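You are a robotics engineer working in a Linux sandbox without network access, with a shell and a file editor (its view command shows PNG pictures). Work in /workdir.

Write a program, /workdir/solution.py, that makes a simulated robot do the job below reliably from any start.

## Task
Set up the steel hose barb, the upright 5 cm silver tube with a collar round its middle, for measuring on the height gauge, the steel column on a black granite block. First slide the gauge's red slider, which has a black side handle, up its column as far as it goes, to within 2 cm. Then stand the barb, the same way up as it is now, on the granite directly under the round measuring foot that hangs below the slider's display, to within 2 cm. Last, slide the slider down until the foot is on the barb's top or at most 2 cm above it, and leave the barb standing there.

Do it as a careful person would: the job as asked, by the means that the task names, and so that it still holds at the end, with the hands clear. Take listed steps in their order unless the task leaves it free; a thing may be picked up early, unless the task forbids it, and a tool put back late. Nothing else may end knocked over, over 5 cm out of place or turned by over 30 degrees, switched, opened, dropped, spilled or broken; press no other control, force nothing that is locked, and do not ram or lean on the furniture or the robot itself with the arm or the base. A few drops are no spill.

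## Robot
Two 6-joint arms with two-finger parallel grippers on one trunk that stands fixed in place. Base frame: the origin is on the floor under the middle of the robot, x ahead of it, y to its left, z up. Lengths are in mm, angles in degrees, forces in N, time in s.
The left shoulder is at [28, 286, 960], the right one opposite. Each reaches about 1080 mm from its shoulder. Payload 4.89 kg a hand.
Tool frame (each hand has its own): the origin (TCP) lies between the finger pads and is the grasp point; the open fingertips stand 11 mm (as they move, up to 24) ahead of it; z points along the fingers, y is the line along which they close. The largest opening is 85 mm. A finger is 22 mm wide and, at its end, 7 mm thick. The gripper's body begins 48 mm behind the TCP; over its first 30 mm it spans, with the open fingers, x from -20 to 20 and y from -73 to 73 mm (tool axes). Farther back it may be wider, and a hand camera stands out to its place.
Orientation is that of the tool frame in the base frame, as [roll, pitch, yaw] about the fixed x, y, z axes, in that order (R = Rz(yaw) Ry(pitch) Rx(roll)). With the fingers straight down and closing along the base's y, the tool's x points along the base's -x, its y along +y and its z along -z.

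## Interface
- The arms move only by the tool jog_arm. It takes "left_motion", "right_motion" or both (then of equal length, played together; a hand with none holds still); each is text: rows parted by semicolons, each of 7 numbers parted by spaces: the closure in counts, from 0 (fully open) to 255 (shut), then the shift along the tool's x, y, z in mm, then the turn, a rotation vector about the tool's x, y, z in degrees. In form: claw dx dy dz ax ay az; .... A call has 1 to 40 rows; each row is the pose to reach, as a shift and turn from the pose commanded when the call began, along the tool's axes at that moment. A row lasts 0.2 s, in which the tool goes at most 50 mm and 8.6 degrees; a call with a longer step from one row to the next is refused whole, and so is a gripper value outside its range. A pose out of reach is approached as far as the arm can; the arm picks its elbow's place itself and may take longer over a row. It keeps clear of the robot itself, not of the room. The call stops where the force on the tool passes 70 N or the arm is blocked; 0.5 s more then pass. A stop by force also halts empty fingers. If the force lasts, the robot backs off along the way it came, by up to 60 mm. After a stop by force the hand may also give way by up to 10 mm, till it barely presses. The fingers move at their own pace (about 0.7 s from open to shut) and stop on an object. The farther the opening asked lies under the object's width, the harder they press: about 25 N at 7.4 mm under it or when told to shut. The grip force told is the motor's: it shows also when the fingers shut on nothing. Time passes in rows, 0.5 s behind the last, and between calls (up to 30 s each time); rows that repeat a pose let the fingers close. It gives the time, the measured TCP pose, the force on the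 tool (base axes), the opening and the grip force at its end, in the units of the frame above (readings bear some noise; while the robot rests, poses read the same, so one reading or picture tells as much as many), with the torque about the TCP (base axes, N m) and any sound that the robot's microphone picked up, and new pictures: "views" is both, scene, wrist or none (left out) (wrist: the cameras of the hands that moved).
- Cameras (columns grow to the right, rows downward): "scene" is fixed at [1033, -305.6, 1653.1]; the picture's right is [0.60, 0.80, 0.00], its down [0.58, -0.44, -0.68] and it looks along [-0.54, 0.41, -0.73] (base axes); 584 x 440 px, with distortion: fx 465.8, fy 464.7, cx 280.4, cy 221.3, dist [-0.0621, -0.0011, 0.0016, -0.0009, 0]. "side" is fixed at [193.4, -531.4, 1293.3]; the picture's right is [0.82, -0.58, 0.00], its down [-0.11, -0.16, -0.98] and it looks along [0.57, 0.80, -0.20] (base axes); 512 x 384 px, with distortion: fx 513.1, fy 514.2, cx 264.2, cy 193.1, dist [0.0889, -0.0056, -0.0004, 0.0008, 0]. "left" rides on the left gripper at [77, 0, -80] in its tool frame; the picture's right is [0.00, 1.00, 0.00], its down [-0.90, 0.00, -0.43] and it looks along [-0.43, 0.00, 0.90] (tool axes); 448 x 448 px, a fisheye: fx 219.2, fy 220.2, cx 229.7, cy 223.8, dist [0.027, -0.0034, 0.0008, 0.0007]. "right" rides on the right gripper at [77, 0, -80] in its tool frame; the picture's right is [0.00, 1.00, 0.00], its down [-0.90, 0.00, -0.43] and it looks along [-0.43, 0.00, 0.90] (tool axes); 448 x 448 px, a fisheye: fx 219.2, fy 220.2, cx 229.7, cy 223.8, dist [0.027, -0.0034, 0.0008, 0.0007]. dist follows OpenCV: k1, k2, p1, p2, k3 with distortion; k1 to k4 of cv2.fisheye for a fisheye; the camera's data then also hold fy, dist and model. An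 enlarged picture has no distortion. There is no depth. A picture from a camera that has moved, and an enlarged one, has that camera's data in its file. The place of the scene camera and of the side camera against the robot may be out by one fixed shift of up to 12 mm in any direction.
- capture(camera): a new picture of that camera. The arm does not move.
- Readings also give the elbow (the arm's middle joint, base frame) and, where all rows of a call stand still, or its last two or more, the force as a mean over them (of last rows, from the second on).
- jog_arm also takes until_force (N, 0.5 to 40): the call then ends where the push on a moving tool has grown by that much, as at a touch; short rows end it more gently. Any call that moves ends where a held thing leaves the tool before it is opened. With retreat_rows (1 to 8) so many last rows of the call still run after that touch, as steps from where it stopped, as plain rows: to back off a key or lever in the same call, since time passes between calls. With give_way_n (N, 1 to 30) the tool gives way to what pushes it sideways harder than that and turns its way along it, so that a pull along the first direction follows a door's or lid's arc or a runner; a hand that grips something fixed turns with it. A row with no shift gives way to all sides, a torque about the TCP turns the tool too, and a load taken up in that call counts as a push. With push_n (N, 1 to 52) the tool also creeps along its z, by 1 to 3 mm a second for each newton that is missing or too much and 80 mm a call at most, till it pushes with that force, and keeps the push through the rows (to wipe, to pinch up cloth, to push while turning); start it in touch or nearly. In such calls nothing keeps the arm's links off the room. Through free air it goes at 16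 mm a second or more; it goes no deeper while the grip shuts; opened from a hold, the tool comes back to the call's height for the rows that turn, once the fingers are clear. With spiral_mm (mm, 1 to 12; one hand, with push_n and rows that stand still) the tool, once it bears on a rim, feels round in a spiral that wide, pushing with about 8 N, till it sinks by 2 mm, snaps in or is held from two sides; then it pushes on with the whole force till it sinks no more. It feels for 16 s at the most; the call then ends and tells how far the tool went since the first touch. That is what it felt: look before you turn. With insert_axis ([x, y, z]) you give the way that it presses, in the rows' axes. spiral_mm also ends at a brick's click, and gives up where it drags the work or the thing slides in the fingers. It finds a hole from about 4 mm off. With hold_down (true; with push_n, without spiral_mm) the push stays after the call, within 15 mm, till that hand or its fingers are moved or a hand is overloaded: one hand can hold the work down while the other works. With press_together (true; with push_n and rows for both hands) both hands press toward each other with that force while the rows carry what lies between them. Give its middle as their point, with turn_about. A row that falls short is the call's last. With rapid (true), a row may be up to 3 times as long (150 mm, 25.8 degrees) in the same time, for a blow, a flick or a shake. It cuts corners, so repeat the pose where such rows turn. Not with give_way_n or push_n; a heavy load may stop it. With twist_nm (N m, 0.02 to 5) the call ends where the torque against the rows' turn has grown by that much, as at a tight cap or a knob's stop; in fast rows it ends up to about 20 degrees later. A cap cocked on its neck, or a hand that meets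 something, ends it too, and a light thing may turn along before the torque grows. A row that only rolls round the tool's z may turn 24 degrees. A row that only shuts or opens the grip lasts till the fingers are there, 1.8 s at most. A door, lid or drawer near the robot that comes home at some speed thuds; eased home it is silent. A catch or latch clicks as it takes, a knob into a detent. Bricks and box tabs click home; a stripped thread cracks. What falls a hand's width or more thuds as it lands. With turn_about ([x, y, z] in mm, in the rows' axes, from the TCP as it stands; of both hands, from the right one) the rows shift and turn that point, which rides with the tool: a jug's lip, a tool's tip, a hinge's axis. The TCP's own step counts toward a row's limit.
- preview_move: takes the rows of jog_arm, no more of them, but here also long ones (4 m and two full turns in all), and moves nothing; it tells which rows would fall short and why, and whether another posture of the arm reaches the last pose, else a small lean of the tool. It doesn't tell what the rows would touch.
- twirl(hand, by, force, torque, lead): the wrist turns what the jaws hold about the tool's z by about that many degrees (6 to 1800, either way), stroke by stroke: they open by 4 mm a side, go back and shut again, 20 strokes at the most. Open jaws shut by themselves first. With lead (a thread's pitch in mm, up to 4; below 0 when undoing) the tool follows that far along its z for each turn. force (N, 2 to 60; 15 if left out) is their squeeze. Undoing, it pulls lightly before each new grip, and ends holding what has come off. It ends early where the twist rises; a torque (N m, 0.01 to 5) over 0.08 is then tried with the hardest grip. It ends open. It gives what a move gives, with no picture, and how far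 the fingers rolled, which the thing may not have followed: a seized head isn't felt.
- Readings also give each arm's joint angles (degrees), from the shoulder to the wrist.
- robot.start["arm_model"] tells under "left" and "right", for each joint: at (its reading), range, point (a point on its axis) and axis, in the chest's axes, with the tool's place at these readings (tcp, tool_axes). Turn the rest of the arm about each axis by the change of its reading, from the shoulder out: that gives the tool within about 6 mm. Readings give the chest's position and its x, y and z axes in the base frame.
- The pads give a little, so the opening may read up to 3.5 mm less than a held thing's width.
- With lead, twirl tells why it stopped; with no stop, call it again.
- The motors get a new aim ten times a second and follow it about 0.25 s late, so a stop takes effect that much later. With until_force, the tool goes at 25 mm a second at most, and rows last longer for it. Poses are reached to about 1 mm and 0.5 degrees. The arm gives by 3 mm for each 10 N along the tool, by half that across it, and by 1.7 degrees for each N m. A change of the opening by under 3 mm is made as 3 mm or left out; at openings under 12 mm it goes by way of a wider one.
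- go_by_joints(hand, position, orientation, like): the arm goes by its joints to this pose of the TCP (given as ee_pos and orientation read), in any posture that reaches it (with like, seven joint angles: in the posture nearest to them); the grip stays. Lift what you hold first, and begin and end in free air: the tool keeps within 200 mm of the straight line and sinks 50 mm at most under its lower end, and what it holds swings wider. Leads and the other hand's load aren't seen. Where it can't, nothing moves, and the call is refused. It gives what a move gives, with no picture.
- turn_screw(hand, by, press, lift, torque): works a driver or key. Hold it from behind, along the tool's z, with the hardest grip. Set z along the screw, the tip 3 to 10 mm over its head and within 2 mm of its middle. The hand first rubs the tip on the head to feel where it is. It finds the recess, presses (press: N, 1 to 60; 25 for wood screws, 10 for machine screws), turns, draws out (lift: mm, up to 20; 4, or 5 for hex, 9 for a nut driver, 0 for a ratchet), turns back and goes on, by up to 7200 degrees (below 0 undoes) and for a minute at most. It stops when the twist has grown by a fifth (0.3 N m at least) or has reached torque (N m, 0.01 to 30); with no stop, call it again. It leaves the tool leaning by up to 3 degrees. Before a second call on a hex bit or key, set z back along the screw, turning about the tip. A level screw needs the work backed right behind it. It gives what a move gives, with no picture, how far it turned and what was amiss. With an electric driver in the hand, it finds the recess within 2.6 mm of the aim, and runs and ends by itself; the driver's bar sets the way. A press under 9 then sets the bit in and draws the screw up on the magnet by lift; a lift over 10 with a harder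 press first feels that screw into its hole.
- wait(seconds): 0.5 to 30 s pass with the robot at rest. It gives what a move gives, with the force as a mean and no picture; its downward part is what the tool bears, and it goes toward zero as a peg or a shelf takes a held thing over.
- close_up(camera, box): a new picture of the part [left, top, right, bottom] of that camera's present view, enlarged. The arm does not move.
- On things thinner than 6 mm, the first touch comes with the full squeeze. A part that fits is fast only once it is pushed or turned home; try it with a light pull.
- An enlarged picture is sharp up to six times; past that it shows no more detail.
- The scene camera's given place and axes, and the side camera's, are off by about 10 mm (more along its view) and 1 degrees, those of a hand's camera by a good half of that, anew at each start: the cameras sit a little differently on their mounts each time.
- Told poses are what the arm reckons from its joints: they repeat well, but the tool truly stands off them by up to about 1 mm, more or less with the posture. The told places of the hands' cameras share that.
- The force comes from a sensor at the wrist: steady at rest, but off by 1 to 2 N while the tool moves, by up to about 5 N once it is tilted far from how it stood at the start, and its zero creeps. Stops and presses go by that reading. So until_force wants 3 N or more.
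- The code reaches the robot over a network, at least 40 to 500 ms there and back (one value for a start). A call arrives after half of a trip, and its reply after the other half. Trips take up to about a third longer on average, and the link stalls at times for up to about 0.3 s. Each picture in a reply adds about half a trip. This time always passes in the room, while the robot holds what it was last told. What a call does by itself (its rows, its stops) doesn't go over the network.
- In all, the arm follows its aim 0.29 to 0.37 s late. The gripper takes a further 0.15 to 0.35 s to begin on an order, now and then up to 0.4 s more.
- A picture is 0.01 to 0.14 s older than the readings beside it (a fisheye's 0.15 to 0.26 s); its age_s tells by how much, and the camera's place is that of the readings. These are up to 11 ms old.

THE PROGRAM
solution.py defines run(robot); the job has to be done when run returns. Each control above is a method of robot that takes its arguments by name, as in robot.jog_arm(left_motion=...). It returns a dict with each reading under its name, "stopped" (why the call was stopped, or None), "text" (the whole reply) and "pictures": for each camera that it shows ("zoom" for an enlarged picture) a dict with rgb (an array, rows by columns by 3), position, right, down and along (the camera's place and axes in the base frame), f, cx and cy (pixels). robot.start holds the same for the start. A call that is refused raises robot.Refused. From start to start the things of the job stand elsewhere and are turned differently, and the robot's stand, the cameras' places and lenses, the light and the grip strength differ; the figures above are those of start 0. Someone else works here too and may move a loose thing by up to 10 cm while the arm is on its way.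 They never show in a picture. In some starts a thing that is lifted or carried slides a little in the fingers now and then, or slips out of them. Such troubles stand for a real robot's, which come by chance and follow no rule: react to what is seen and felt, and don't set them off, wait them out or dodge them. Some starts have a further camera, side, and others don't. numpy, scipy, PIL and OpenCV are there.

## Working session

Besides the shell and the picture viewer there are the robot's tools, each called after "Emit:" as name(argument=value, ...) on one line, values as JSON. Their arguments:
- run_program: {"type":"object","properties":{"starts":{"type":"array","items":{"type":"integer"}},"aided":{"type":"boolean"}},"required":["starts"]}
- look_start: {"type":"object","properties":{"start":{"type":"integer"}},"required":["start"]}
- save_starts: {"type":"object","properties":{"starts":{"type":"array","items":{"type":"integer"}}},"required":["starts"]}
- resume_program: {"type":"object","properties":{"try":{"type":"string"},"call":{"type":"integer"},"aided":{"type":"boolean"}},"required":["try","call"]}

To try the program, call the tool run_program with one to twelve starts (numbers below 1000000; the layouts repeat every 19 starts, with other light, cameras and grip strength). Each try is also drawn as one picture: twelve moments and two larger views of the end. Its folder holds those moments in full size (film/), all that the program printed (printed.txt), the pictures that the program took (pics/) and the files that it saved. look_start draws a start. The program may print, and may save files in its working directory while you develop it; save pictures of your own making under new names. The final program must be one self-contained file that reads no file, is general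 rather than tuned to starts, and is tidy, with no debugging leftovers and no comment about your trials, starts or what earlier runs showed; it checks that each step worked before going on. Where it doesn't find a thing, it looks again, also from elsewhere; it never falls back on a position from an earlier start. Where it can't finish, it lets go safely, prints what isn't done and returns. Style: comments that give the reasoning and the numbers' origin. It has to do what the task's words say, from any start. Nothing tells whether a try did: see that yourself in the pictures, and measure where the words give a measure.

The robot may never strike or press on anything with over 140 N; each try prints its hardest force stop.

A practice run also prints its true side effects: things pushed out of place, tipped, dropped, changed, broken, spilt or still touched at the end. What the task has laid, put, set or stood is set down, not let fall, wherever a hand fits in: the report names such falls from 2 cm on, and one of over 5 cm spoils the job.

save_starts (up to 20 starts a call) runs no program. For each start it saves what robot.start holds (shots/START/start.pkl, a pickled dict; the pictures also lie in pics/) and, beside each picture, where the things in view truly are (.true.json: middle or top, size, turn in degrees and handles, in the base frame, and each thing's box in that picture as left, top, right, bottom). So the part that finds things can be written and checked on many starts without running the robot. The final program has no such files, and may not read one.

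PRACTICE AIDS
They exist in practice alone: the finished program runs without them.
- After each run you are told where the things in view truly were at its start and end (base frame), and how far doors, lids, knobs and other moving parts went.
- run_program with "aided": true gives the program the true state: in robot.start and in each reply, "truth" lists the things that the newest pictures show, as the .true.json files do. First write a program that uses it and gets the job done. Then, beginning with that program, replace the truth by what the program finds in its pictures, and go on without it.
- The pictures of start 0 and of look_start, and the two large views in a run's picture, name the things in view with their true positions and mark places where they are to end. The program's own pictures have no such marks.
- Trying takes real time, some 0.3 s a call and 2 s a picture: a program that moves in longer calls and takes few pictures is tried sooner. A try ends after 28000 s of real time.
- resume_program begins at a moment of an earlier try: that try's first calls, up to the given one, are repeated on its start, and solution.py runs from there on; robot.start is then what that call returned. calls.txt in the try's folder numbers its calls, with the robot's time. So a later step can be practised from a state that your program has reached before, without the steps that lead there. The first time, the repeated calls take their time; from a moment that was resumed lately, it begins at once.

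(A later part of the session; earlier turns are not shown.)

Emit:
run_program(starts=[0], aided=true)

```text
start 0: the program ran to its end; ended at 122 s after 57 calls; force stops 0; side effects: none; picture: runs/008_start0/film.png
truly, at the start (base frame, mm): slider of the height gauge middle [729.0, 148.0, 989.0], slid to 13.9 (shut 140.0, open 0.0); steel hose barb middle [844.0, -36.0, 886.0], turned -175.0 degrees; granite under the gauge's foot top [680.0, 150.0, 905.0], turned -90.0 degrees; on key of the height gauge middle [664.0, 150.0, 973.0], slid to -0.0 (shut 0.0, open 2.0)
truly, at the end (base frame, mm): slider of the height gauge middle [729.0, 147.0, 1035.0], slid to 59.8 (shut 140.0, open 0.0); steel hose barb middle [680.0, 151.0, 931.0], turned -176.0 degrees; granite under the gauge's foot top [680.0, 150.0, 905.0], turned -90.0 degrees; on key of the height gauge middle [664.0, 150.0, 1019.0], slid to -0.0 (shut 0.0, open 2.0); height gauge middle [710.0, 150.0, 1007.0], turned -90.0 degrees; steel lock nut middle [886.0, -62.0, 862.0], turned -179.0 degrees; bronze bush middle [883.0, -90.0, 865.0], turned -90.0 degrees; brass fork contact middle [925.0, -32.0, 866.0], turned -166.0 degrees; white flanged bearing middle [909.0, -71.0, 864.0], turned -90.0 degrees; nickel pipe union middle [938.0, -54.0, 867.0], turned 173.0 degrees; blue plastic cradle middle [894.0, -116.0, 864.0], turned -113.0 degrees; parts scale tare button middle [839.0, 210.0, 879.0], slid to -0.0 (shut 0.0, open 2.0); white plastic roller middle [924.0, -97.0, 865.0], turned -68.0 degrees; threaded brass nipple middle [921.0, -127.0, 869.0], turned 178.0 degrees; threaded nickel sleeve middle [953.0, -98.0, 867.0], turned -174.0 degrees; knurled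 brass screw middle [985.0, -42.0, 865.0], turned -168.0 degrees
truly, parts that move: slider of the height gauge slides from 140 (shut) to 0 (open) mm: 13.9 at the start, 13.8 to 140 on the way, 59.8 at the end; on key of the height gauge slides from 0 (shut) to 2 (open) mm: -0 at the start, -0 to -0 on the way, -0 at the end; parts scale tare button slides from 0 (shut) to 2 (open) mm: -0 at the start, -0 to -0 on the way, -0 at the end; arm of the inspection lamp turns from 0 (shut) to 70 (open) degrees: 0 at the start, 0 to 0 on the way, 0 at the end
```

```bash
cd /workdir && cut -c1-230 runs/008_start0/log.txt
```

```text
   2.6   follow 1 [ 400.  460. 1280.    0.   -0.] (200.0, None)  -> [ 399.5  460.  1279.8    0.    -0. ] F [-0.2, -0.6, 0.3] w 85.1  
   5.1   follow 2 [ 500. -120. 1220.   10.   30.] (200.0, None)  -> [ 499.4 -119.9 1219.9    9.9   29.7] F [0.3, -0.5, 1.4] w 85.1  
   5.1   view 0
   5.1       agree Gauge 0 1.5 0.77 [680.6 153.  898.7  -0.6  14.7]
   5.1       agree Gauge 0 1.5 0.77 [680.5 152.8 898.9  -0.5  14.6]
   5.1       agree Gauge 0 1.5 0.06 [ 721.7  130.3  933.6 -128.8   47.7]
   5.1       agree Gauge 0 1.5 0.78 [680.7 153.  898.6  -0.5  14.6]
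   5.1       agree Gauge 0 1.5 0.78 [680.7 153.  898.6  -0.5  14.6]
  10.9   follow 1 [ 530.3  114.4 1048.6    9.5   55. ] (200.0, None)  -> [ 531.1  114.6 1048.5    9.3   55.1] F [-0.1, -2.1, 3.8] w 85.1  
  10.9   view 1 [710.7 152.7 938.6] 140
  14.6   follow 1 [ 648.7  -56.7 1108.6   -0.5   -5. ] (200.0, None)  -> [ 649.5  -56.8 1108.5   -0.2   -4.9] F [-0.4, 0.1, 0.3] w 85.1  
  14.6   view 2 [710.7 152.7 938.6] 140
  19.6   follow 1 [ 779.3    2.1 1078.6   89.5   45. ] (200.0, None)  -> [ 779.4    2.3 1079.2   89.    45.1] F [-1.1, -0.3, 0.7] w 85.1  
  19.6   view 3 [710.7 152.7 938.6] 140
  19.6       agree Gauge 0 0.7 0.76 [679.2 150.3 904.7  -0.2  13.9]
  19.6       agree Gauge 1 0.7 0.86 [679.2 150.3 904.7  -0.2  13.9]
  19.6       agree Gauge 2 0.7 0.80 [679.2 150.3 904.7  -0.2  13.9]
  19.6       agree Gauge 3 0.7 0.89 [679.2 150.3 904.7  -0.2  13.9]
  19.6 GAUGE [679.2 150.3 904.7  -0.2  13.9] err [-0.8  0.3 -0.3 -0.2 -0. ] mount [-1.2  3.5 -2.4 -0.1 -0.1 -0.3] cpu 3.2
  22.0   follow 1 [ 778.7   15.1 1069.3   89.8   45. ] (200.0, None)  -> [ 778.7   15.2 1069.1   90.2   45.1] F [-1.0, -0.4, 0.9] w 85.1  
  24.1   grip 44.0 -> 43.7 0.1 [-1.2, -0.2, 1.0] 
  24.1   view 4 [724.2 150.1 956.6] 140
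  24.1       agree Gauge 4 0.7 0.89 [679.1 150.5 904.8  -0.2  13.9]
  24.1 GAUGE [679.1 150.5 904.8  -0.2  13.9] err [-0.9  0.5 -0.2 -0.2 -0. ] mount [-1.2  3.5 -2.4 -0.1 -0.1 -0.3] cpu 0.2
  26.5   follow 1 [ 778.7   57.8 1027.    89.8   45. ] (200.0, None)  -> [ 778.2   57.4 1027.3   89.6   44.7] F [-1.5, -0.3, 1.0] w 43.7  
  29.8   follow 1 [778.9  93.1 991.7  89.8  45. ] (200.0, 8)  -> [778.6  93.2 991.7  89.7  45.1] F [-1.4, -0.4, 1.1] w 43.7  
  31.7   grip 0 -> 15.7 24.9 [3.0, 1.0, 1.0] 
  37.9   follow 1 [ 778.9   93.1 1113.8   89.8   45. ]  {'until_force': 15} -> [ 779.8   92.8 1110.6   89.8   44.7] F [3.8, 0.5, -6.4] w 15.7  barb ([844.0, -36.0, 886.0], 0, -175.0) in hand [249.2 -65.5  69. ]
  40.9   follow 1 [ 779.8   92.8 1125.6   89.8   44.7] (6,) {'until_force': 6} -> [ 780.    92.8 1118.2   89.8   44.6] F [1.2, 1.3, -3.4] w 15.7 stopped in row 11 (right hand): the force on the tool changed by as much as barb ([84
  43.4   grip 44.0 -> 44.0 0.1 [-1.8, -0.6, 0.4] 
  46.1   follow 1 [ 779.9   15.6 1196.4   89.9   44.6] (80,)  -> [ 778.    15.2 1196.4   89.8   45.1] F [-1.7, -1.0, 1.2] w 44.0  
  46.1   view 5 [ 724.1  150.3 1020. ] 140
  46.1       agree Gauge 5 0.7 0.89 [679.  150.9 904.8  -0.2 139.6]
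  46.1 GAUGE [679.  150.9 904.8  -0.2 139.6] err [-1.   0.9 -0.2 -0.2 -0.4] mount [-1.2  3.5 -2.4 -0.1 -0.1 -0.3] cpu 0.2
  46.1 DONE slide
  50.6   follow 1 [ 500. -120. 1220.   10.   30.] (200.0, None)  -> [ 500.6 -120.6 1219.    10.    30. ] F [0.4, -1.4, 2.0] w 44.0  
  50.6   view 6 [ 653.5 -356.9  884.1] 165
  50.6   view 7 [ 613.5 -130.4  884.1] 165
  50.6   view 8 [573.6  96.1 884.1] 165
  50.6   view 9 [ 860.3 -320.5  884.1] 165
  50.6   view 10 [820.3 -94.  884.1] 165
  50.6   view 11 [780.4 132.5 884.1] 165
  50.6     likely 6 upright 0.28 [ 496.  -451.4] 0.28 [ 511.  -499.4] 0.26 [ 500.5 -484.4] cpu 0.5
  50.6     likely 7 upright 0.25 [832.5 -38.9] 0.23 [799.5 -44.9] 0.20 [799.5  63.1] cpu 0.4
  50.6     likely 8 upright 0.25 [468.6 165.1] 0.23 [525.6 321.1] 0.20 [515.1 282.1] cpu 0.3
  50.6     likely 9 upright 0.27 [1083.8 -479.5] 0.20 [ 860.3 -323.5] 0.20 [ 968.3 -484. ] cpu 0.4
  50.6     likely 10 upright 0.59 [844.3 -35.5] 0.36 [832.3 -38.5] 0.29 [829.3 -95.5] cpu 0.4
  50.6     likely 11 upright 0.25 [1006.9  354.5] 0.24 [978.4 269. ] 0.22 [807.4  66.5] cpu 0.3
  59.2   follow 1 [ 804.3  -35.5 1034.1    0.    30. ] (200.0, None)  -> [ 804.   -35.4 1034.3    0.3   30.2] F [0.3, -0.9, 1.3] w 44.0  
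  59.2   view 12 [844.3 -35.5 884.1] 110
  62.4   follow 1 [ 816.1  -63.8 1034.1   45.    30. ] (200.0, None)  -> [ 816.6  -63.1 1035.    44.6   29.8] F [-0.1, -0.9, 1.2] w 44.0  
  62.4   view 13 [844.3 -35.5 884.1] 110
  62.4     likely 12 upright 0.73 [843.3 -35.5] 0.48 [823.3 -35.5] 0.29 [844.3 -78.5] cpu 0.5
  62.4     likely 13 upright 0.74 [843.3 -35.5] 0.21 [864.3 -14.5] 0.20 [852.3 -24.5] cpu 0.4
  62.4       agree Barb 12 0.5 0.70 [843.4 -35.2 883.8  -0.   -0.    1. ]
  62.4       agree Barb 13 0.5 0.70 [843.4 -35.2 883.8  -0.   -0.    1. ]
  62.4       agree Barb 12 0.5 0.54 [822.9 -35.4 884.   -0.    0.    1. ]
  62.4       agree Barb 12 0.5 0.70 [843.4 -35.2 883.8  -0.   -0.    1. ]
  62.4       agree Barb 13 0.5 0.70 [843.4 -35.2 883.8  -0.   -0.    1. ]
  62.4 NEAR [844.3 -35.5 884.1] -> (array([843.4, -35.2, 883.8]), np.float64(0.0), np.float64(-150.0)) true ([844.0, -36.0, 886.0], 0, -175.0) cpu 1.3
  62.4 PLAN 1 [836.9 -35.2 890.1   0.   40. ] 4 [672.4 150.9 935.3  -0.2  40. ] cpu 0.2
  65.7   grip 44.0 -> 44.0 0.1 [0.0, -0.7, 1.0] 
  68.4   follow 1 [788.7 -35.2 947.5   0.   40. ] (200.0, None)  -> [788.3 -35.1 947.2   0.3  40.1] F [0.6, -1.9, 2.1] w 44.0  
  68.4   view 14 [843.4 -35.2 883.8] 45
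  68.4       agree Barb 14 1.0 0.56 [843.4 -35.2 883.8  -0.   -0.    1. ]
  73.2   follow 1 [836.9 -35.2 890.1   0.   40. ] (200.0, 5)  -> [836.8 -35.5 890.2   0.3  39.8] F [0.2, -1.7, 2.1] w 44.0  
  75.3   grip 0 -> 17.6 24.8 [0.7, -1.4, 2.6] 
  77.2   follow 1 [836.9 -35.2 950.3   0.   40. ] (120, None)  -> [836.7 -34.9 950.3   0.   39.8] F [1.1, -1.0, 2.2] w 17.6  barb ([844.0, -35.0, 946.0], 0, -175.0) in hand [-2.9 -0.1  8. ]
  78.7   follow 1 [836.9 -35.2 950.3  -0.2  40. ] (120, None)  -> [836.5 -34.6 949.9  -0.3  40.4] F [0.2, -1.2, 2.3] w 17.6  barb ([844.0, -35.0, 946.0], 1, -176.0) in hand [-3.2 -0.4  7.8]
  81.6   follow 1 [661.8   0.9 950.3  -0.2  40. ] (120, None)  -> [661.9   0.3 950.8  -0.1  39.8] F [1.1, -1.5, 1.8] w 17.6  barb ([669.0, 0.0, 947.0], 0, -175.0) in hand [-3.  -0.3  7.5]
  84.3   follow 1 [672.4 150.9 950.3  -0.2  40. ] (120, None)  -> [672.7 150.6 950.9  -0.1  40.1] F [0.8, -2.3, 1.9] w 17.6  barb ([680.0, 151.0, 947.0], 0, -175.0) in hand [-3.1  0.4  7.7]
  87.9   follow 1 [672.4 150.9 927.3  -0.2  40. ] (8,) {'until_force': 3.5} -> [672.5 151.2 934.9  -0.6  39.8] F [0.8, -1.7, 2.7] w 17.6 stopped in row 14 (right hand): the force on the tool changed by as much as barb ([680.0, 151
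  89.8   grip 44.0 -> 44.8 0.0 [1.4, -1.6, 2.4] 
  92.1   follow 1 [624.5 151.6 992.6  -0.6  39.8] (80,)  -> [624.8 151.  992.1  -0.6  39.9] F [1.1, -1.4, 1.7] w 44.8  
  92.1 DONE move_barb
  94.1   follow 1 [ 632.5  151.2 1079.1    0.    30. ] (200.0, None)  -> [ 631.8  151.2 1079.4    0.1   30.2] F [0.7, -1.1, 1.9] w 44.8  
  94.1   view 15 [672.5 151.2 929.1] 110
  97.8   follow 1 [ 594.7   73.4 1039.1   45.    40. ] (200.0, None)  -> [ 595.5   73.4 1039.1   44.9   40. ] F [0.1, -0.8, 2.5] w 44.8  
  97.8   view 16 [672.5 151.2 929.1] 110
  97.8     likely 15 upright 0.69 [678.5 151.2] 0.24 [808.5 164.2] 0.24 [694.5 153.2] cpu 0.5
  97.8     likely 16 upright 0.57 [678.5 150.2] 0.30 [808.5 145.2] 0.25 [797.5 140.2] cpu 0.4
  97.8       agree Barb 15 0.5 0.70 [679.3 151.6 928.6  -0.   -0.    1. ]
  97.8       agree Barb 16 0.5 0.57 [679.3 151.6 928.6  -0.   -0.    1. ]
  97.8       agree Barb 15 0.5 0.70 [679.3 151.6 928.6  -0.   -0.    1. ]
  97.8       agree Barb 16 0.5 0.57 [679.3 151.6 928.6  -0.   -0.    1. ]
  97.8 NEAR [672.5 151.2 929.1] -> (array([679.3, 151.6, 928.6]), np.float64(0.0), np.float64(-149.0)) true ([680.0, 151.0, 931.0], 0, -176.0) cpu 1.6
 102.2   follow 1 [ 778.4   15.7 1195.2   89.8   45. ] (200.0, None)  -> [ 779.1   16.9 1195.2   90.    44.8] F [-1.3, -1.1, 1.6] w 44.8  
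 103.7   grip 44.0 -> 44.8 0.0 [-1.5, -0.9, 1.9] 
 103.7   view 17 [ 724.   150.7 1019.7] 140
 103.7       agree Gauge 17 0.7 0.88 [678.9 150.9 904.9  -0.3 139.7]
 103.7 GAUGE [678.9 150.9 904.9  -0.3 139.7] err [-1.1  0.9 -0.1 -0.3 -0.3] mount [-1.2  3.5 -2.4 -0.1 -0.1 -0.3] cpu 0.1
 105.9   follow 1 [ 778.5   58.  1152.9   89.7   45. ] (200.0, None)  -> [ 778.    57.6 1152.8   89.7   45.2] F [-1.2, -0.4, 2.2] w 44.8  
 109.2   follow 1 [ 778.7   93.4 1117.6   89.7   45. ] (200.0, 8)  -> [ 778.4   93.4 1118.    89.6   44.7] F [-1.5, -0.4, 1.7] w 44.8  
 111.3   grip 0 -> 15.7 24.8 [3.3, -0.9, 2.0] 
 115.8   follow 1 [ 778.7   93.4 1036.9   89.7   45. ]  {'until_force': 15} -> [ 779.7   93.1 1038.1   89.9   45.1] F [3.7, -2.7, 4.1] w 15.7  barb ([680.0, 151.0, 931.0], 0, -176.0) in hand [ 35.  100.1 116.3]
 118.4   grip 44.0 -> 44.0 0.1 [-0.9, -1.2, 2.1] 
 121.1   follow 1 [ 779.6   15.2 1115.6   89.9   45.1] (80,)  -> [ 777.    16.  1113.9   89.9   45.1] F [-1.6, -0.2, 1.1] w 44.0  
 121.1   view 18 [723.9 150.6 980. ] 140
 121.1       agree Gauge 18 0.7 0.88 [679.  150.7 904.9  -0.4  59.5]
 121.1 GAUGE [679.  150.7 904.9  -0.4  59.5] err [-1.   0.7 -0.1 -0.4 -0.3] mount [-1.2  3.5 -2.4 -0.1 -0.1 -0.3] cpu 0.1
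 121.1 DONE slide
 121.1 DONE work
```

View /workdir/runs/008_start0/film.png

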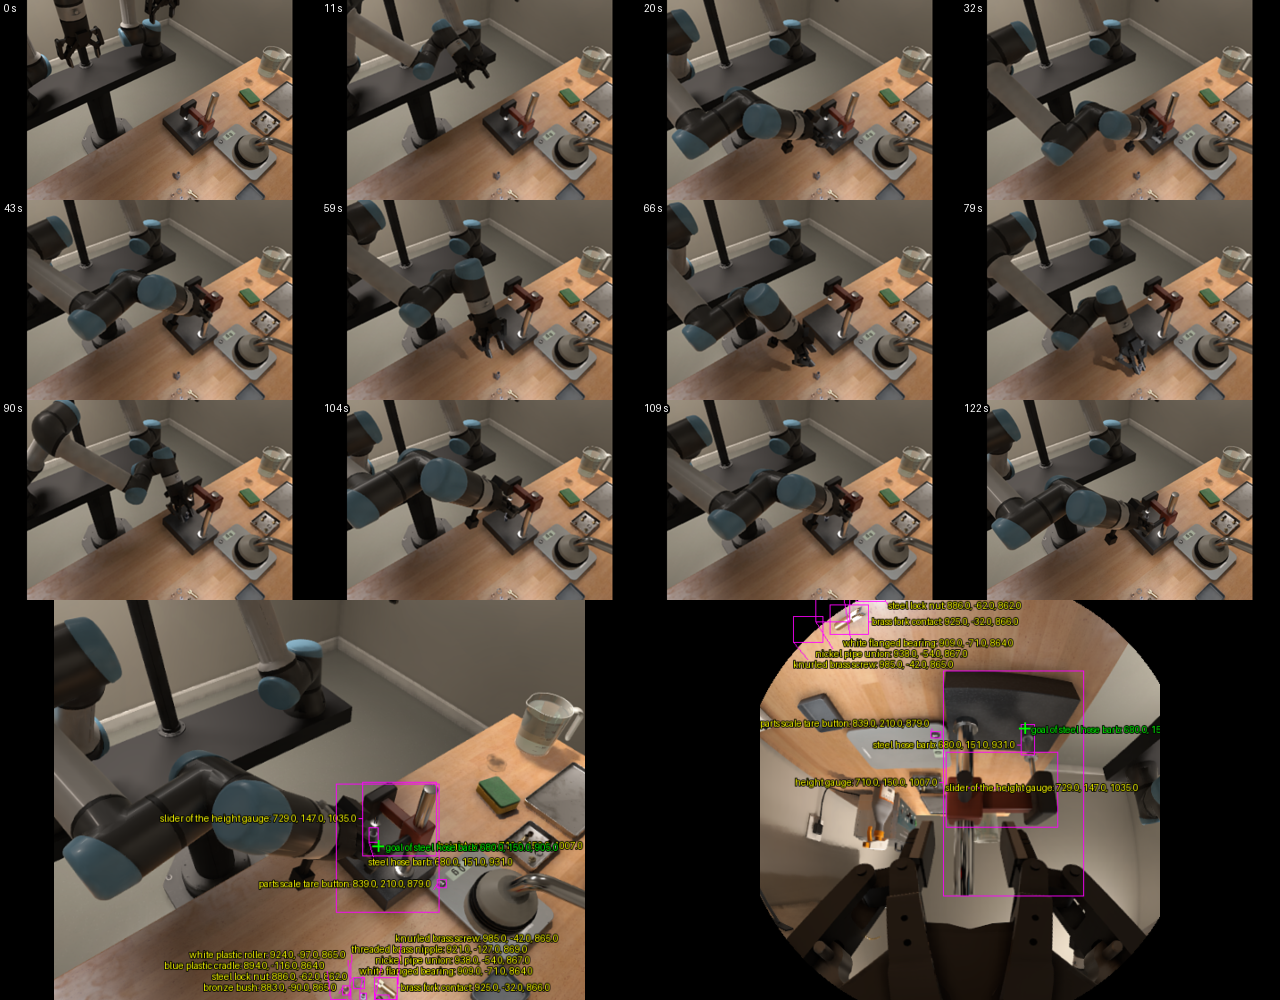

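Emit:
run_program(starts=[1,2,8,21,22,23,24,25,26,27,28,29], aided=true)

```text
start 1: the program ran to its end; ended at 189 s after 85 calls; force stops 0; side effects: none; picture: runs/009_start1/film.png
truly, at the start (base frame, mm): slider of the height gauge middle [729.0, 148.0, 989.0], slid to 13.9 (shut 140.0, open 0.0); steel hose barb middle [884.0, -173.0, 886.0], turned -32.0 degrees; granite under the gauge's foot top [680.0, 150.0, 905.0], turned -90.0 degrees; on key of the height gauge middle [664.0, 150.0, 973.0], slid to -0.0 (shut 0.0, open 2.0)
truly, at the end (base frame, mm): slider of the height gauge middle [730.0, 148.0, 1037.0], slid to 62.0 (shut 140.0, open 0.0); steel hose barb middle [681.0, 150.0, 931.0], turned 128.0 degrees; granite under the gauge's foot top [680.0, 150.0, 905.0], turned -90.0 degrees; on key of the height gauge middle [665.0, 150.0, 1021.0], slid to -0.0 (shut 0.0, open 2.0); height gauge middle [710.0, 150.0, 1007.0], turned -90.0 degrees; steel lock nut middle [886.0, -62.0, 862.0], turned -179.0 degrees; bronze bush middle [883.0, -90.0, 865.0], turned -90.0 degrees; brass fork contact middle [925.0, -32.0, 866.0], turned -166.0 degrees; white flanged bearing middle [909.0, -71.0, 864.0], turned -90.0 degrees; nickel pipe union middle [938.0, -54.0, 867.0], turned 173.0 degrees; blue plastic cradle middle [894.0, -116.0, 864.0], turned -113.0 degrees; white plastic roller middle [924.0, -97.0, 865.0], turned -68.0 degrees; parts scale tare button middle [839.0, 210.0, 879.0], slid to -0.0 (shut 0.0, open 2.0); threaded brass nipple middle [921.0, -127.0, 869.0], turned 178.0 degrees; threaded nickel sleeve middle [953.0, -98.0, 867.0], turned -174.0 degrees; knurled brass screw middle [985.0, -42.0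, 865.0], turned -168.0 degrees
truly, parts that move: slider of the height gauge slides from 140 (shut) to 0 (open) mm: 13.9 at the start, 13.7 to 140 on the way, 62 at the end; on key of the height gauge slides from 0 (shut) to 2 (open) mm: -0 at the start, -0 to -0 on the way, -0 at the end; parts scale tare button slides from 0 (shut) to 2 (open) mm: -0 at the start, -0 to -0 on the way, -0 at the end; arm of the inspection lamp turns from 0 (shut) to 70 (open) degrees: 0 at the start, 0 to 0 on the way, 0 at the end
Trouble: a move fell short (stopped in row 5 (right hand): the held thing left the tool; the commanded pose is now the measured one)
Trouble: a move fell short (stopped in row 5 (right hand): the held thing left the tool; the commanded pose is now the measured one)

start 2: the program ran to its end; ended at 415 s after 142 calls; force stops 0; side effects: sample barb tipped; picture: runs/009_start2/film.png
truly, at the start (base frame, mm): slider of the height gauge middle [679.0, 148.0, 989.0], slid to 13.9 (shut 140.0, open 0.0); steel hose barb middle [699.0, -373.0, 886.0], turned 58.0 degrees; granite under the gauge's foot top [630.0, 150.0, 905.0], turned -90.0 degrees; on key of the height gauge middle [614.0, 150.0, 973.0], slid to -0.0 (shut 0.0, open 2.0); height gauge middle [660.0, 150.0, 1007.0], turned -90.0 degrees
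truly, at the end (base frame, mm): slider of the height gauge middle [679.0, 148.0, 1115.0], slid to 140.0 (shut 140.0, open 0.0); steel hose barb middle [628.0, -374.0, 869.0], turned 96.0 degrees; granite under the gauge's foot top [630.0, 150.0, 905.0], turned -90.0 degrees; zero key of the tester middle [1033.0, -544.0, 1077.0], slid to -0.0 (shut 0.0, open 2.0); brass nozzle middle [847.0, -399.0, 871.0], turned 90.0 degrees; brass nozzle middle [848.0, -374.0, 871.0], turned -42.0 degrees; green tray for passed parts middle [825.0, -375.0, 871.0], turned -90.0 degrees; brass nozzle middle [848.0, -341.0, 871.0], turned 164.0 degrees; pen middle [892.0, -525.0, 865.0], turned -86.0 degrees; red tray for rejects middle [955.0, -375.0, 871.0], turned -90.0 degrees; threaded nickel sleeve middle [975.0, -405.0, 871.0], turned -70.0 degrees; ram of the tester middle [1085.0, -540.0, 1098.0], slid to -0.0 (shut 0.0, open 76.0); batch card middle [962.0, -530.0, 860.0], turned -86.0 degrees; inspection stamp middle [955.0, -685.0, 896.0], turned -80.0 degrees; lid of the ink pad middle [873.0, -690.0, 864.0], turned to 180.0 degrees (shut 0.0, open 180.0); ink pad middle [800.0, -690.0, 867.0], turned -90.0 degrees
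truly, parts that move: slider of the height gauge slides from 140 (shut) to 0 (open) mm: 13.9 at the start, 13.8 to 140 on the way, 140 at the end; on key of the height gauge slides from 0 (shut) to 2 (open) mm: -0 at the start, -0 to -0 on the way, -0 at the end; parts scale tare button slides from 0 (shut) to 2 (open) mm: -0 at the start, -0 to -0 on the way, -0 at the end; arm of the inspection lamp turns from 0 (shut) to 70 (open) degrees: 0 at the start, 0 to 0 on the way, 0 at the end; zero key of the tester slides from 0 (shut) to 2 (open) mm: -0 at the start, -0 to -0 on the way, -0 at the end; lid of the ink pad turns from 0 (shut) to 180 (open) degrees: 180 at the start, 180 to 180 on the way, 180 at the end; ram of the tester slides from 0 (shut) to 76 (open) mm: -0 at the start, -0 to -0 on the way, -0 at the end; power switch of the dryer turns from 9 (shut) to -9 (open) degrees: 9 at the start, 9 to 9 on the way, 9 at the end
Trouble: a move fell short (stopped in row 5 (right hand): the held thing left the tool; the commanded pose is now the measured one)
Trouble: there is no way to take the barb where it is
Trouble: the barb is no longer where it was
Trouble: there is no way to take the barb where it is
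Trouble: the barb was not found
Trouble: there is no way to take the barb where it is

start 8: the program crashed; ended at 0 s after 1 calls; force stops 0; side effects: none; picture: runs/009_start8/film.png
truly, at the start (base frame, mm): slider of the height gauge middle [729.0, 98.0, 989.0], slid to 13.9 (shut 140.0, open 0.0); steel hose barb middle [806.0, -96.0, 886.0], turned 91.0 degrees; granite under the gauge's foot top [680.0, 100.0, 905.0], turned -90.0 degrees
truly, at the end (base frame, mm): slider of the height gauge middle [729.0, 98.0, 989.0], slid to 13.9 (shut 140.0, open 0.0); steel hose barb middle [806.0, -96.0, 886.0], turned 91.0 degrees; granite under the gauge's foot top [680.0, 100.0, 905.0], turned -90.0 degrees
truly, parts that move: slider of the height gauge slides from 140 (shut) to 0 (open) mm: 13.9 at the start, 13.9 to 13.9 on the way, 13.9 at the end
Traceback (most recent call last):
  File "solution.py", line 1002, in run
    _run(Spy(robot))
    ~~~~^^^^^^^^^^^^
  File "solution.py", line 926, in run
    job.other_arm.move([np.r_[400, 460, 1280, job.other_arm.pose[3:]]])
    ~~~~~~~~~~~~~~~~~~^^^^^^^^^^^^^^^^^^^^^^^^^^^^^^^^^^^^^^^^^^^^^^^^^
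  File "solution.py", line 607, in move
    stopped = self.follow(waypoints, speed, until_force)
  File "solution.py", line 966, in g
    try: r = f(self, *a, **k)
             ~^^^^^^^^^^^^^^^
  File "solution.py", line 600, in follow
    stopped = self.jog(rows + rows[-1:] * 2 * (first + 24 >= len(poses)), **options)
  File "solution.py", line 587, in jog
    self.reading = self.robot.jog_arm(**{self.side + '_motion': motion}, **options)
                   ~~~~~~~~~~~~~~~~~~^^^^^^^^^^^^^^^^^^^^^^^^^^^^^^^^^^^^^^^^^^^^^^
  File "solution.py", line 960, in call
    rep = getattr(s.r, k)(**kw); _note(rep); return rep
Refused: -1.0 is not a number from 0 to 255

start 21: the program ran to its end; ended at 156 s after 73 calls; force stops 0; side effects: none; picture: runs/009_start21/film.png
truly, at the start (base frame, mm): slider of the height gauge middle [679.0, 148.0, 989.0], slid to 13.9 (shut 140.0, open 0.0); steel hose barb middle [699.0, -373.0, 886.0], turned 58.0 degrees; granite under the gauge's foot top [630.0, 150.0, 905.0], turned -90.0 degrees; on key of the height gauge middle [614.0, 150.0, 973.0], slid to -0.0 (shut 0.0, open 2.0)
truly, at the end (base frame, mm): slider of the height gauge middle [679.0, 148.0, 1036.0], slid to 60.9 (shut 140.0, open 0.0); steel hose barb middle [631.0, 151.0, 931.0], turned 176.0 degrees; granite under the gauge's foot top [630.0, 150.0, 905.0], turned -90.0 degrees; on key of the height gauge middle [614.0, 150.0, 1020.0], slid to -0.0 (shut 0.0, open 2.0); height gauge middle [660.0, 150.0, 1007.0], turned -90.0 degrees; steel lock nut middle [836.0, -62.0, 862.0], turned -179.0 degrees; bronze bush middle [833.0, -90.0, 865.0], turned -90.0 degrees; brass fork contact middle [875.0, -32.0, 866.0], turned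 -166.0 degrees; white flanged bearing middle [859.0, -71.0, 864.0], turned -90.0 degrees; nickel pipe union middle [888.0, -54.0, 867.0], turned 173.0 degrees; blue plastic cradle middle [844.0, -116.0, 864.0], turned -113.0 degrees; parts scale tare button middle [789.0, 210.0, 879.0], slid to -0.0 (shut 0.0, open 2.0); white plastic roller middle [874.0, -97.0, 865.0], turned -68.0 degrees; threaded brass nipple middle [871.0, -127.0, 869.0], turned 178.0 degrees; threaded nickel sleeve middle [903.0, -98.0, 867.0], turned -174.0 degrees; knurled brass screw middle [935.0, -42.0, 865.0], turned -168.0 degrees
truly, parts that move: slider of the height gauge slides from 140 (shut) to 0 (open) mm: 13.9 at the start, 13.7 to 140 on the way, 60.9 at the end; on key of the height gauge slides from 0 (shut) to 2 (open) mm: -0 at the start, -0 to -0 on the way, -0 at the end; parts scale tare button slides from 0 (shut) to 2 (open) mm: -0 at the start, -0 to -0 on the way, -0 at the end; arm of the inspection lamp turns from 0 (shut) to 70 (open) degrees: 0 at the start, 0 to 0 on the way, 0 at the end; lid of the ink pad turns from 0 (shut) to 180 (open) degrees: 180 at the start, 180 to 180 on the way, 180 at the end
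Trouble: a move fell short (stopped in row 4 (right hand): the held thing left the tool; the commanded pose is now the measured one)

start 22: the program crashed; ended at 0 s after 1 calls; force stops 0; side effects: none; picture: runs/009_start22/film.png
truly, at the start (base frame, mm): slider of the height gauge middle [679.0, 148.0, 989.0], slid to 13.9 (shut 140.0, open 0.0); steel hose barb middle [683.0, -233.0, 886.0], turned -31.0 degrees; granite under the gauge's foot top [630.0, 150.0, 905.0], turned -90.0 degrees; on key of the height gauge middle [614.0, 150.0, 973.0], slid to -0.0 (shut 0.0, open 2.0)
truly, at the end (base frame, mm): slider of the height gauge middle [679.0, 148.0, 989.0], slid to 13.9 (shut 140.0, open 0.0); steel hose barb middle [683.0, -233.0, 886.0], turned -31.0 degrees; granite under the gauge's foot top [630.0, 150.0, 905.0], turned -90.0 degrees; on key of the height gauge middle [614.0, 150.0, 973.0], slid to -0.0 (shut 0.0, open 2.0)
truly, parts that move: slider of the height gauge slides from 140 (shut) to 0 (open) mm: 13.9 at the start, 13.9 to 13.9 on the way, 13.9 at the end; on key of the height gauge slides from 0 (shut) to 2 (open) mm: -0 at the start, -0 to -0 on the way, -0 at the end
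Traceback (most recent call last):
  File "solution.py", line 1002, in run
    _run(Spy(robot))
    ~~~~^^^^^^^^^^^^
  File "solution.py", line 926, in run
    job.other_arm.move([np.r_[400, 460, 1280, job.other_arm.pose[3:]]])
    ~~~~~~~~~~~~~~~~~~^^^^^^^^^^^^^^^^^^^^^^^^^^^^^^^^^^^^^^^^^^^^^^^^^
  File "solution.py", line 607, in move
    stopped = self.follow(waypoints, speed, until_force)
  File "solution.py", line 966, in g
    try: r = f(self, *a, **k)
             ~^^^^^^^^^^^^^^^
  File "solution.py", line 600, in follow
    stopped = self.jog(rows + rows[-1:] * 2 * (first + 24 >= len(poses)), **options)
  File "solution.py", line 587, in jog
    self.reading = self.robot.jog_arm(**{self.side + '_motion': motion}, **options)
                   ~~~~~~~~~~~~~~~~~~^^^^^^^^^^^^^^^^^^^^^^^^^^^^^^^^^^^^^^^^^^^^^^
  File "solution.py", line 960, in call
    rep = getattr(s.r, k)(**kw); _note(rep); return rep
Refused: -1.0 is not a number from 0 to 255

start 23: the program ran to its end; ended at 111 s after 57 calls; force stops 0; side effects: none; picture: runs/009_start23/film.png
truly, at the start (base frame, mm): slider of the height gauge middle [729.0, 198.0, 989.0], slid to 13.9 (shut 140.0, open 0.0); steel hose barb middle [633.0, -79.0, 886.0], turned 49.0 degrees; granite under the gauge's foot top [680.0, 200.0, 905.0], turned -90.0 degrees
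truly, at the end (base frame, mm): slider of the height gauge middle [729.0, 198.0, 1035.0], slid to 59.2 (shut 140.0, open 0.0); steel hose barb middle [680.0, 199.0, 931.0], turned 49.0 degrees; granite under the gauge's foot top [680.0, 200.0, 905.0], turned -90.0 degrees; on key of the height gauge middle [664.0, 200.0, 1018.0], slid to -0.0 (shut 0.0, open 2.0); height gauge middle [710.0, 200.0, 1007.0], turned -90.0 degrees; steel lock nut middle [886.0, -12.0, 862.0], turned -179.0 degrees; brass fork contact middle [925.0, 18.0, 866.0], turned -166.0 degrees; white flanged bearing middle [909.0, -21.0, 864.0], turned -90.0 degrees; nickel pipe union middle [938.0, -4.0, 867.0], turned 173.0 degrees; blue plastic cradle middle [894.0, -66.0, 864.0], turned -113.0 degrees; white plastic roller middle [924.0, -47.0, 865.0], turned -68.0 degrees; parts scale tare button middle [839.0, 260.0, 879.0], slid to -0.0 (shut 0.0, open 2.0); threaded brass nipple middle [921.0, -77.0, 869.0], turned 178.0 degrees; knurled brass screw middle [985.0, 8.0, 865.0], turned -168.0 degrees; steel cam spindle middle [995.0, -27.0, 875.0], turned 35.0 degrees; arm of the inspection lamp middle [1075.0, 42.0, 1321.0], turned to 0.0 degrees (shut 0.0, open 70.0)
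truly, parts that move: slider of the height gauge slides from 140 (shut) to 0 (open) mm: 13.9 at the start, 13.8 to 140 on the way, 59.2 at the end; on key of the height gauge slides from 0 (shut) to 2 (open) mm: -0 at the start, -0 to -0 on the way, -0 at the end; parts scale tare button slides from 0 (shut) to 2 (open) mm: -0 at the start, -0 to -0 on the way, -0 at the end; arm of the inspection lamp turns from 0 (shut) to 70 (open) degrees: 0 at the start, 0 to 0 on the way, 0 at the end

start 24: the program crashed; ended at 0 s after 1 calls; force stops 0; side effects: none; picture: runs/009_start24/film.png
truly, at the start (base frame, mm): slider of the height gauge middle [729.0, 148.0, 989.0], slid to 13.9 (shut 140.0, open 0.0); steel hose barb middle [560.0, -95.0, 886.0], turned -78.0 degrees; granite under the gauge's foot top [680.0, 150.0, 905.0], turned -90.0 degrees; on key of the height gauge middle [664.0, 150.0, 973.0], slid to -0.0 (shut 0.0, open 2.0)
truly, at the end (base frame, mm): slider of the height gauge middle [729.0, 148.0, 989.0], slid to 13.9 (shut 140.0, open 0.0); steel hose barb middle [560.0, -95.0, 886.0], turned -78.0 degrees; granite under the gauge's foot top [680.0, 150.0, 905.0], turned -90.0 degrees; on key of the height gauge middle [664.0, 150.0, 973.0], slid to -0.0 (shut 0.0, open 2.0)
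truly, parts that move: slider of the height gauge slides from 140 (shut) to 0 (open) mm: 13.9 at the start, 13.9 to 13.9 on the way, 13.9 at the end; on key of the height gauge slides from 0 (shut) to 2 (open) mm: -0 at the start, -0 to -0 on the way, -0 at the end
Traceback (most recent call last):
  File "solution.py", line 1002, in run
    _run(Spy(robot))
    ~~~~^^^^^^^^^^^^
  File "solution.py", line 926, in run
    job.other_arm.move([np.r_[400, 460, 1280, job.other_arm.pose[3:]]])
    ~~~~~~~~~~~~~~~~~~^^^^^^^^^^^^^^^^^^^^^^^^^^^^^^^^^^^^^^^^^^^^^^^^^
  File "solution.py", line 607, in move
    stopped = self.follow(waypoints, speed, until_force)
  File "solution.py", line 966, in g
    try: r = f(self, *a, **k)
             ~^^^^^^^^^^^^^^^
  File "solution.py", line 600, in follow
    stopped = self.jog(rows + rows[-1:] * 2 * (first + 24 >= len(poses)), **options)
  File "solution.py", line 587, in jog
    self.reading = self.robot.jog_arm(**{self.side + '_motion': motion}, **options)
                   ~~~~~~~~~~~~~~~~~~^^^^^^^^^^^^^^^^^^^^^^^^^^^^^^^^^^^^^^^^^^^^^^
  File "solution.py", line 960, in call
    rep = getattr(s.r, k)(**kw); _note(rep); return rep
Refused: -1.0 is not a number from 0 to 255

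start 25: the program ran to its end; ended at 135 s after 57 calls; force stops 0; side effects: none; picture: runs/009_start25/film.png
truly, at the start (base frame, mm): slider of the height gauge middle [679.0, 148.0, 989.0], slid to 13.9 (shut 140.0, open 0.0); steel hose barb middle [529.0, -90.0, 886.0], turned 119.0 degrees; granite under the gauge's foot top [630.0, 150.0, 905.0], turned -90.0 degrees; on key of the height gauge middle [614.0, 150.0, 973.0], slid to -0.0 (shut 0.0, open 2.0)
truly, at the end (base frame, mm): slider of the height gauge middle [679.0, 148.0, 1035.0], slid to 59.4 (shut 140.0, open 0.0); steel hose barb middle [631.0, 150.0, 931.0], turned 119.0 degrees; granite under the gauge's foot top [630.0, 150.0, 905.0], turned -90.0 degrees; height gauge middle [660.0, 150.0, 1007.0], turned -90.0 degrees; steel lock nut middle [836.0, -62.0, 862.0], turned -179.0 degrees; brass fork contact middle [875.0, -32.0, 866.0], turned -166.0 degrees; white flanged bearing middle [859.0, -71.0, 864.0], turned -90.0 degrees; nickel pipe union middle [888.0, -54.0, 867.0], turned 173.0 degrees; blue plastic cradle middle [844.0, -116.0, 864.0], turned -113.0 degrees; white plastic roller middle [874.0, -97.0, 865.0], turned -68.0 degrees; parts scale tare button middle [789.0, 210.0, 879.0], slid to -0.0 (shut 0.0, open 2.0); threaded brass nipple middle [871.0, -127.0, 869.0], turned 178.0 degrees; knurled brass screw middle [935.0, -42.0, 865.0], turned -168.0 degrees; steel cam spindle middle [945.0, -77.0, 875.0], turned 35.0 degrees; arm of the inspection lamp middle [1025.0, -7.0, 1321.0], turned to 0.0 degrees (shut 0.0, open 70.0); brass clamp plate middle [988.0, -63.0, 862.0], turned -116.0 degrees
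truly, parts that move: slider of the height gauge slides from 140 (shut) to 0 (open) mm: 13.9 at the start, 13.7 to 140 on the way, 59.4 at the end; on key of the height gauge slides from 0 (shut) to 2 (open) mm: -0 at the start, -0 to -0 on the way, -0 at the end; parts scale tare button slides from 0 (shut) to 2 (open) mm: -0 at the start, -0 to -0 on the way, -0 at the end; arm of the inspection lamp turns from 0 (shut) to 70 (open) degrees: 0 at the start, 0 to 0 on the way, 0 at the end

start 26: the program ran to its end; ended at 147 s after 72 calls; force stops 0; side effects: none; picture: runs/009_start26/film.png
truly, at the start (base frame, mm): slider of the height gauge middle [729.0, 98.0, 989.0], slid to 13.9 (shut 140.0, open 0.0); steel hose barb middle [572.0, -237.0, 886.0], turned -83.0 degrees; granite under the gauge's foot top [680.0, 100.0, 905.0], turned -90.0 degrees
truly, at the end (base frame, mm): slider of the height gauge middle [729.0, 98.0, 1036.0], slid to 60.4 (shut 140.0, open 0.0); steel hose barb middle [679.0, 100.0, 931.0], turned -81.0 degrees; granite under the gauge's foot top [680.0, 100.0, 905.0], turned -90.0 degrees; on key of the height gauge middle [664.0, 100.0, 1019.0], slid to -0.0 (shut 0.0, open 2.0); height gauge middle [710.0, 100.0, 1007.0], turned -90.0 degrees; steel lock nut middle [886.0, -112.0, 862.0], turned -179.0 degrees; bronze bush middle [883.0, -140.0, 865.0], turned -90.0 degrees; brass fork contact middle [925.0, -82.0, 866.0], turned -166.0 degrees; white flanged bearing middle [909.0, -121.0, 864.0], turned -90.0 degrees; nickel pipe union middle [938.0, -104.0, 867.0], turned 173.0 degrees; blue plastic cradle middle [894.0, -166.0, 864.0], turned -113.0 degrees; white plastic roller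 middle [924.0, -147.0, 865.0], turned -68.0 degrees; parts scale tare button middle [839.0, 160.0, 879.0], slid to -0.0 (shut 0.0, open 2.0); threaded brass nipple middle [921.0, -177.0, 869.0], turned 178.0 degrees; threaded nickel sleeve middle [953.0, -148.0, 867.0], turned -174.0 degrees; knurled brass screw middle [985.0, -92.0, 865.0], turned -168.0 degrees
truly, parts that move: slider of the height gauge slides from 140 (shut) to 0 (open) mm: 13.9 at the start, 13.9 to 140 on the way, 60.4 at the end; on key of the height gauge slides from 0 (shut) to 2 (open) mm: -0 at the start, -0 to -0 on the way, -0 at the end; parts scale tare button slides from 0 (shut) to 2 (open) mm: -0 at the start, -0 to -0 on the way, -0 at the end; arm of the inspection lamp turns from 0 (shut) to 70 (open) degrees: 0 at the start, 0 to 0 on the way, 0 at the end
Trouble: a move fell short (stopped in row 4 (right hand): the held thing left the tool; the commanded pose is now the measured one)

start 27: the program crashed; ended at 0 s after 1 calls; force stops 0; side effects: none; picture: runs/009_start27/film.png
truly, at the start (base frame, mm): slider of the height gauge middle [729.0, 98.0, 989.0], slid to 13.9 (shut 140.0, open 0.0); steel hose barb middle [806.0, -96.0, 886.0], turned 91.0 degrees; granite under the gauge's foot top [680.0, 100.0, 905.0], turned -90.0 degrees; on key of the height gauge middle [664.0, 100.0, 973.0], slid to -0.0 (shut 0.0, open 2.0)
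truly, at the end (base frame, mm): slider of the height gauge middle [729.0, 98.0, 989.0], slid to 13.9 (shut 140.0, open 0.0); steel hose barb middle [806.0, -96.0, 886.0], turned 91.0 degrees; granite under the gauge's foot top [680.0, 100.0, 905.0], turned -90.0 degrees; on key of the height gauge middle [664.0, 100.0, 973.0], slid to -0.0 (shut 0.0, open 2.0)
truly, parts that move: slider of the height gauge slides from 140 (shut) to 0 (open) mm: 13.9 at the start, 13.9 to 13.9 on the way, 13.9 at the end; on key of the height gauge slides from 0 (shut) to 2 (open) mm: -0 at the start, -0 to -0 on the way, -0 at the end
Traceback (most recent call last):
  File "solution.py", line 1002, in run
    _run(Spy(robot))
    ~~~~^^^^^^^^^^^^
  File "solution.py", line 926, in run
    job.other_arm.move([np.r_[400, 460, 1280, job.other_arm.pose[3:]]])
    ~~~~~~~~~~~~~~~~~~^^^^^^^^^^^^^^^^^^^^^^^^^^^^^^^^^^^^^^^^^^^^^^^^^
  File "solution.py", line 607, in move
    stopped = self.follow(waypoints, speed, until_force)
  File "solution.py", line 966, in g
    try: r = f(self, *a, **k)
             ~^^^^^^^^^^^^^^^
  File "solution.py", line 600, in follow
    stopped = self.jog(rows + rows[-1:] * 2 * (first + 24 >= len(poses)), **options)
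  File "solution.py", line 587, in jog
    self.reading = self.robot.jog_arm(**{self.side + '_motion': motion}, **options)
                   ~~~~~~~~~~~~~~~~~~^^^^^^^^^^^^^^^^^^^^^^^^^^^^^^^^^^^^^^^^^^^^^^
  File "solution.py", line 960, in call
    rep = getattr(s.r, k)(**kw); _note(rep); return rep
Refused: -1.0 is not a number from 0 to 255

start 28: the program crashed; ended at 0 s after 1 calls; force stops 0; side effects: none; picture: runs/009_start28/film.png
truly, at the start (base frame, mm): slider of the height gauge middle [679.0, 198.0, 989.0], slid to 13.9 (shut 140.0, open 0.0); steel hose barb middle [790.0, 30.0, 886.0], turned -30.0 degrees; granite under the gauge's foot top [630.0, 200.0, 905.0], turned -90.0 degrees; on key of the height gauge middle [614.0, 200.0, 973.0], slid to -0.0 (shut 0.0, open 2.0)
truly, at the end (base frame, mm): slider of the height gauge middle [679.0, 198.0, 989.0], slid to 13.9 (shut 140.0, open 0.0); steel hose barb middle [790.0, 30.0, 886.0], turned -30.0 degrees; granite under the gauge's foot top [630.0, 200.0, 905.0], turned -90.0 degrees; on key of the height gauge middle [614.0, 200.0, 973.0], slid to -0.0 (shut 0.0, open 2.0)
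truly, parts that move: slider of the height gauge slides from 140 (shut) to 0 (open) mm: 13.9 at the start, 13.9 to 13.9 on the way, 13.9 at the end; on key of the height gauge slides from 0 (shut) to 2 (open) mm: -0 at the start, -0 to -0 on the way, -0 at the end
Traceback (most recent call last):
  File "solution.py", line 1002, in run
    _run(Spy(robot))
    ~~~~^^^^^^^^^^^^
  File "solution.py", line 926, in run
    job.other_arm.move([np.r_[400, 460, 1280, job.other_arm.pose[3:]]])
    ~~~~~~~~~~~~~~~~~~^^^^^^^^^^^^^^^^^^^^^^^^^^^^^^^^^^^^^^^^^^^^^^^^^
  File "solution.py", line 607, in move
    stopped = self.follow(waypoints, speed, until_force)
  File "solution.py", line 966, in g
    try: r = f(self, *a, **k)
             ~^^^^^^^^^^^^^^^
  File "solution.py", line 600, in follow
    stopped = self.jog(rows + rows[-1:] * 2 * (first + 24 >= len(poses)), **options)
  File "solution.py", line 587, in jog
    self.reading = self.robot.jog_arm(**{self.side + '_motion': motion}, **options)
                   ~~~~~~~~~~~~~~~~~~^^^^^^^^^^^^^^^^^^^^^^^^^^^^^^^^^^^^^^^^^^^^^^
  File "solution.py", line 960, in call
    rep = getattr(s.r, k)(**kw); _note(rep); return rep
Refused: -1.0 is not a number from 0 to 255

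start 29: the program crashed; ended at 0 s after 1 calls; force stops 0; side effects: none; picture: runs/009_start29/film.png
truly, at the start (base frame, mm): slider of the height gauge middle [679.0, 98.0, 989.0], slid to 13.9 (shut 140.0, open 0.0); steel hose barb middle [658.0, -51.0, 886.0], turned 107.0 degrees; granite under the gauge's foot top [630.0, 100.0, 905.0], turned -90.0 degrees; on key of the height gauge middle [614.0, 100.0, 973.0], slid to -0.0 (shut 0.0, open 2.0)
truly, at the end (base frame, mm): slider of the height gauge middle [679.0, 98.0, 989.0], slid to 13.9 (shut 140.0, open 0.0); steel hose barb middle [658.0, -51.0, 886.0], turned 107.0 degrees; granite under the gauge's foot top [630.0, 100.0, 905.0], turned -90.0 degrees; on key of the height gauge middle [614.0, 100.0, 973.0], slid to -0.0 (shut 0.0, open 2.0)
truly, parts that move: slider of the height gauge slides from 140 (shut) to 0 (open) mm: 13.9 at the start, 13.9 to 13.9 on the way, 13.9 at the end; on key of the height gauge slides from 0 (shut) to 2 (open) mm: -0 at the start, -0 to -0 on the way, -0 at the end
Traceback (most recent call last):
  File "solution.py", line 1002, in run
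    _run(Spy(robot))
    ~~~~^^^^^^^^^^^^
  File "solution.py", line 926, in run
    job.other_arm.move([np.r_[400, 460, 1280, job.other_arm.pose[3:]]])
    ~~~~~~~~~~~~~~~~~~^^^^^^^^^^^^^^^^^^^^^^^^^^^^^^^^^^^^^^^^^^^^^^^^^
  File "solution.py", line 607, in move
    stopped = self.follow(waypoints, speed, until_force)
  File "solution.py", line 966, in g
    try: r = f(self, *a, **k)
             ~^^^^^^^^^^^^^^^
  File "solution.py", line 600, in follow
    stopped = self.jog(rows + rows[-1:] * 2 * (first + 24 >= len(poses)), **options)
  File "solution.py", line 587, in jog
    self.reading = self.robot.jog_arm(**{self.side + '_motion': motion}, **options)
                   ~~~~~~~~~~~~~~~~~~^^^^^^^^^^^^^^^^^^^^^^^^^^^^^^^^^^^^^^^^^^^^^^
  File "solution.py", line 960, in call
    rep = getattr(s.r, k)(**kw); _note(rep); return rep
Refused: -1.0 is not a number from 0 to 255
```

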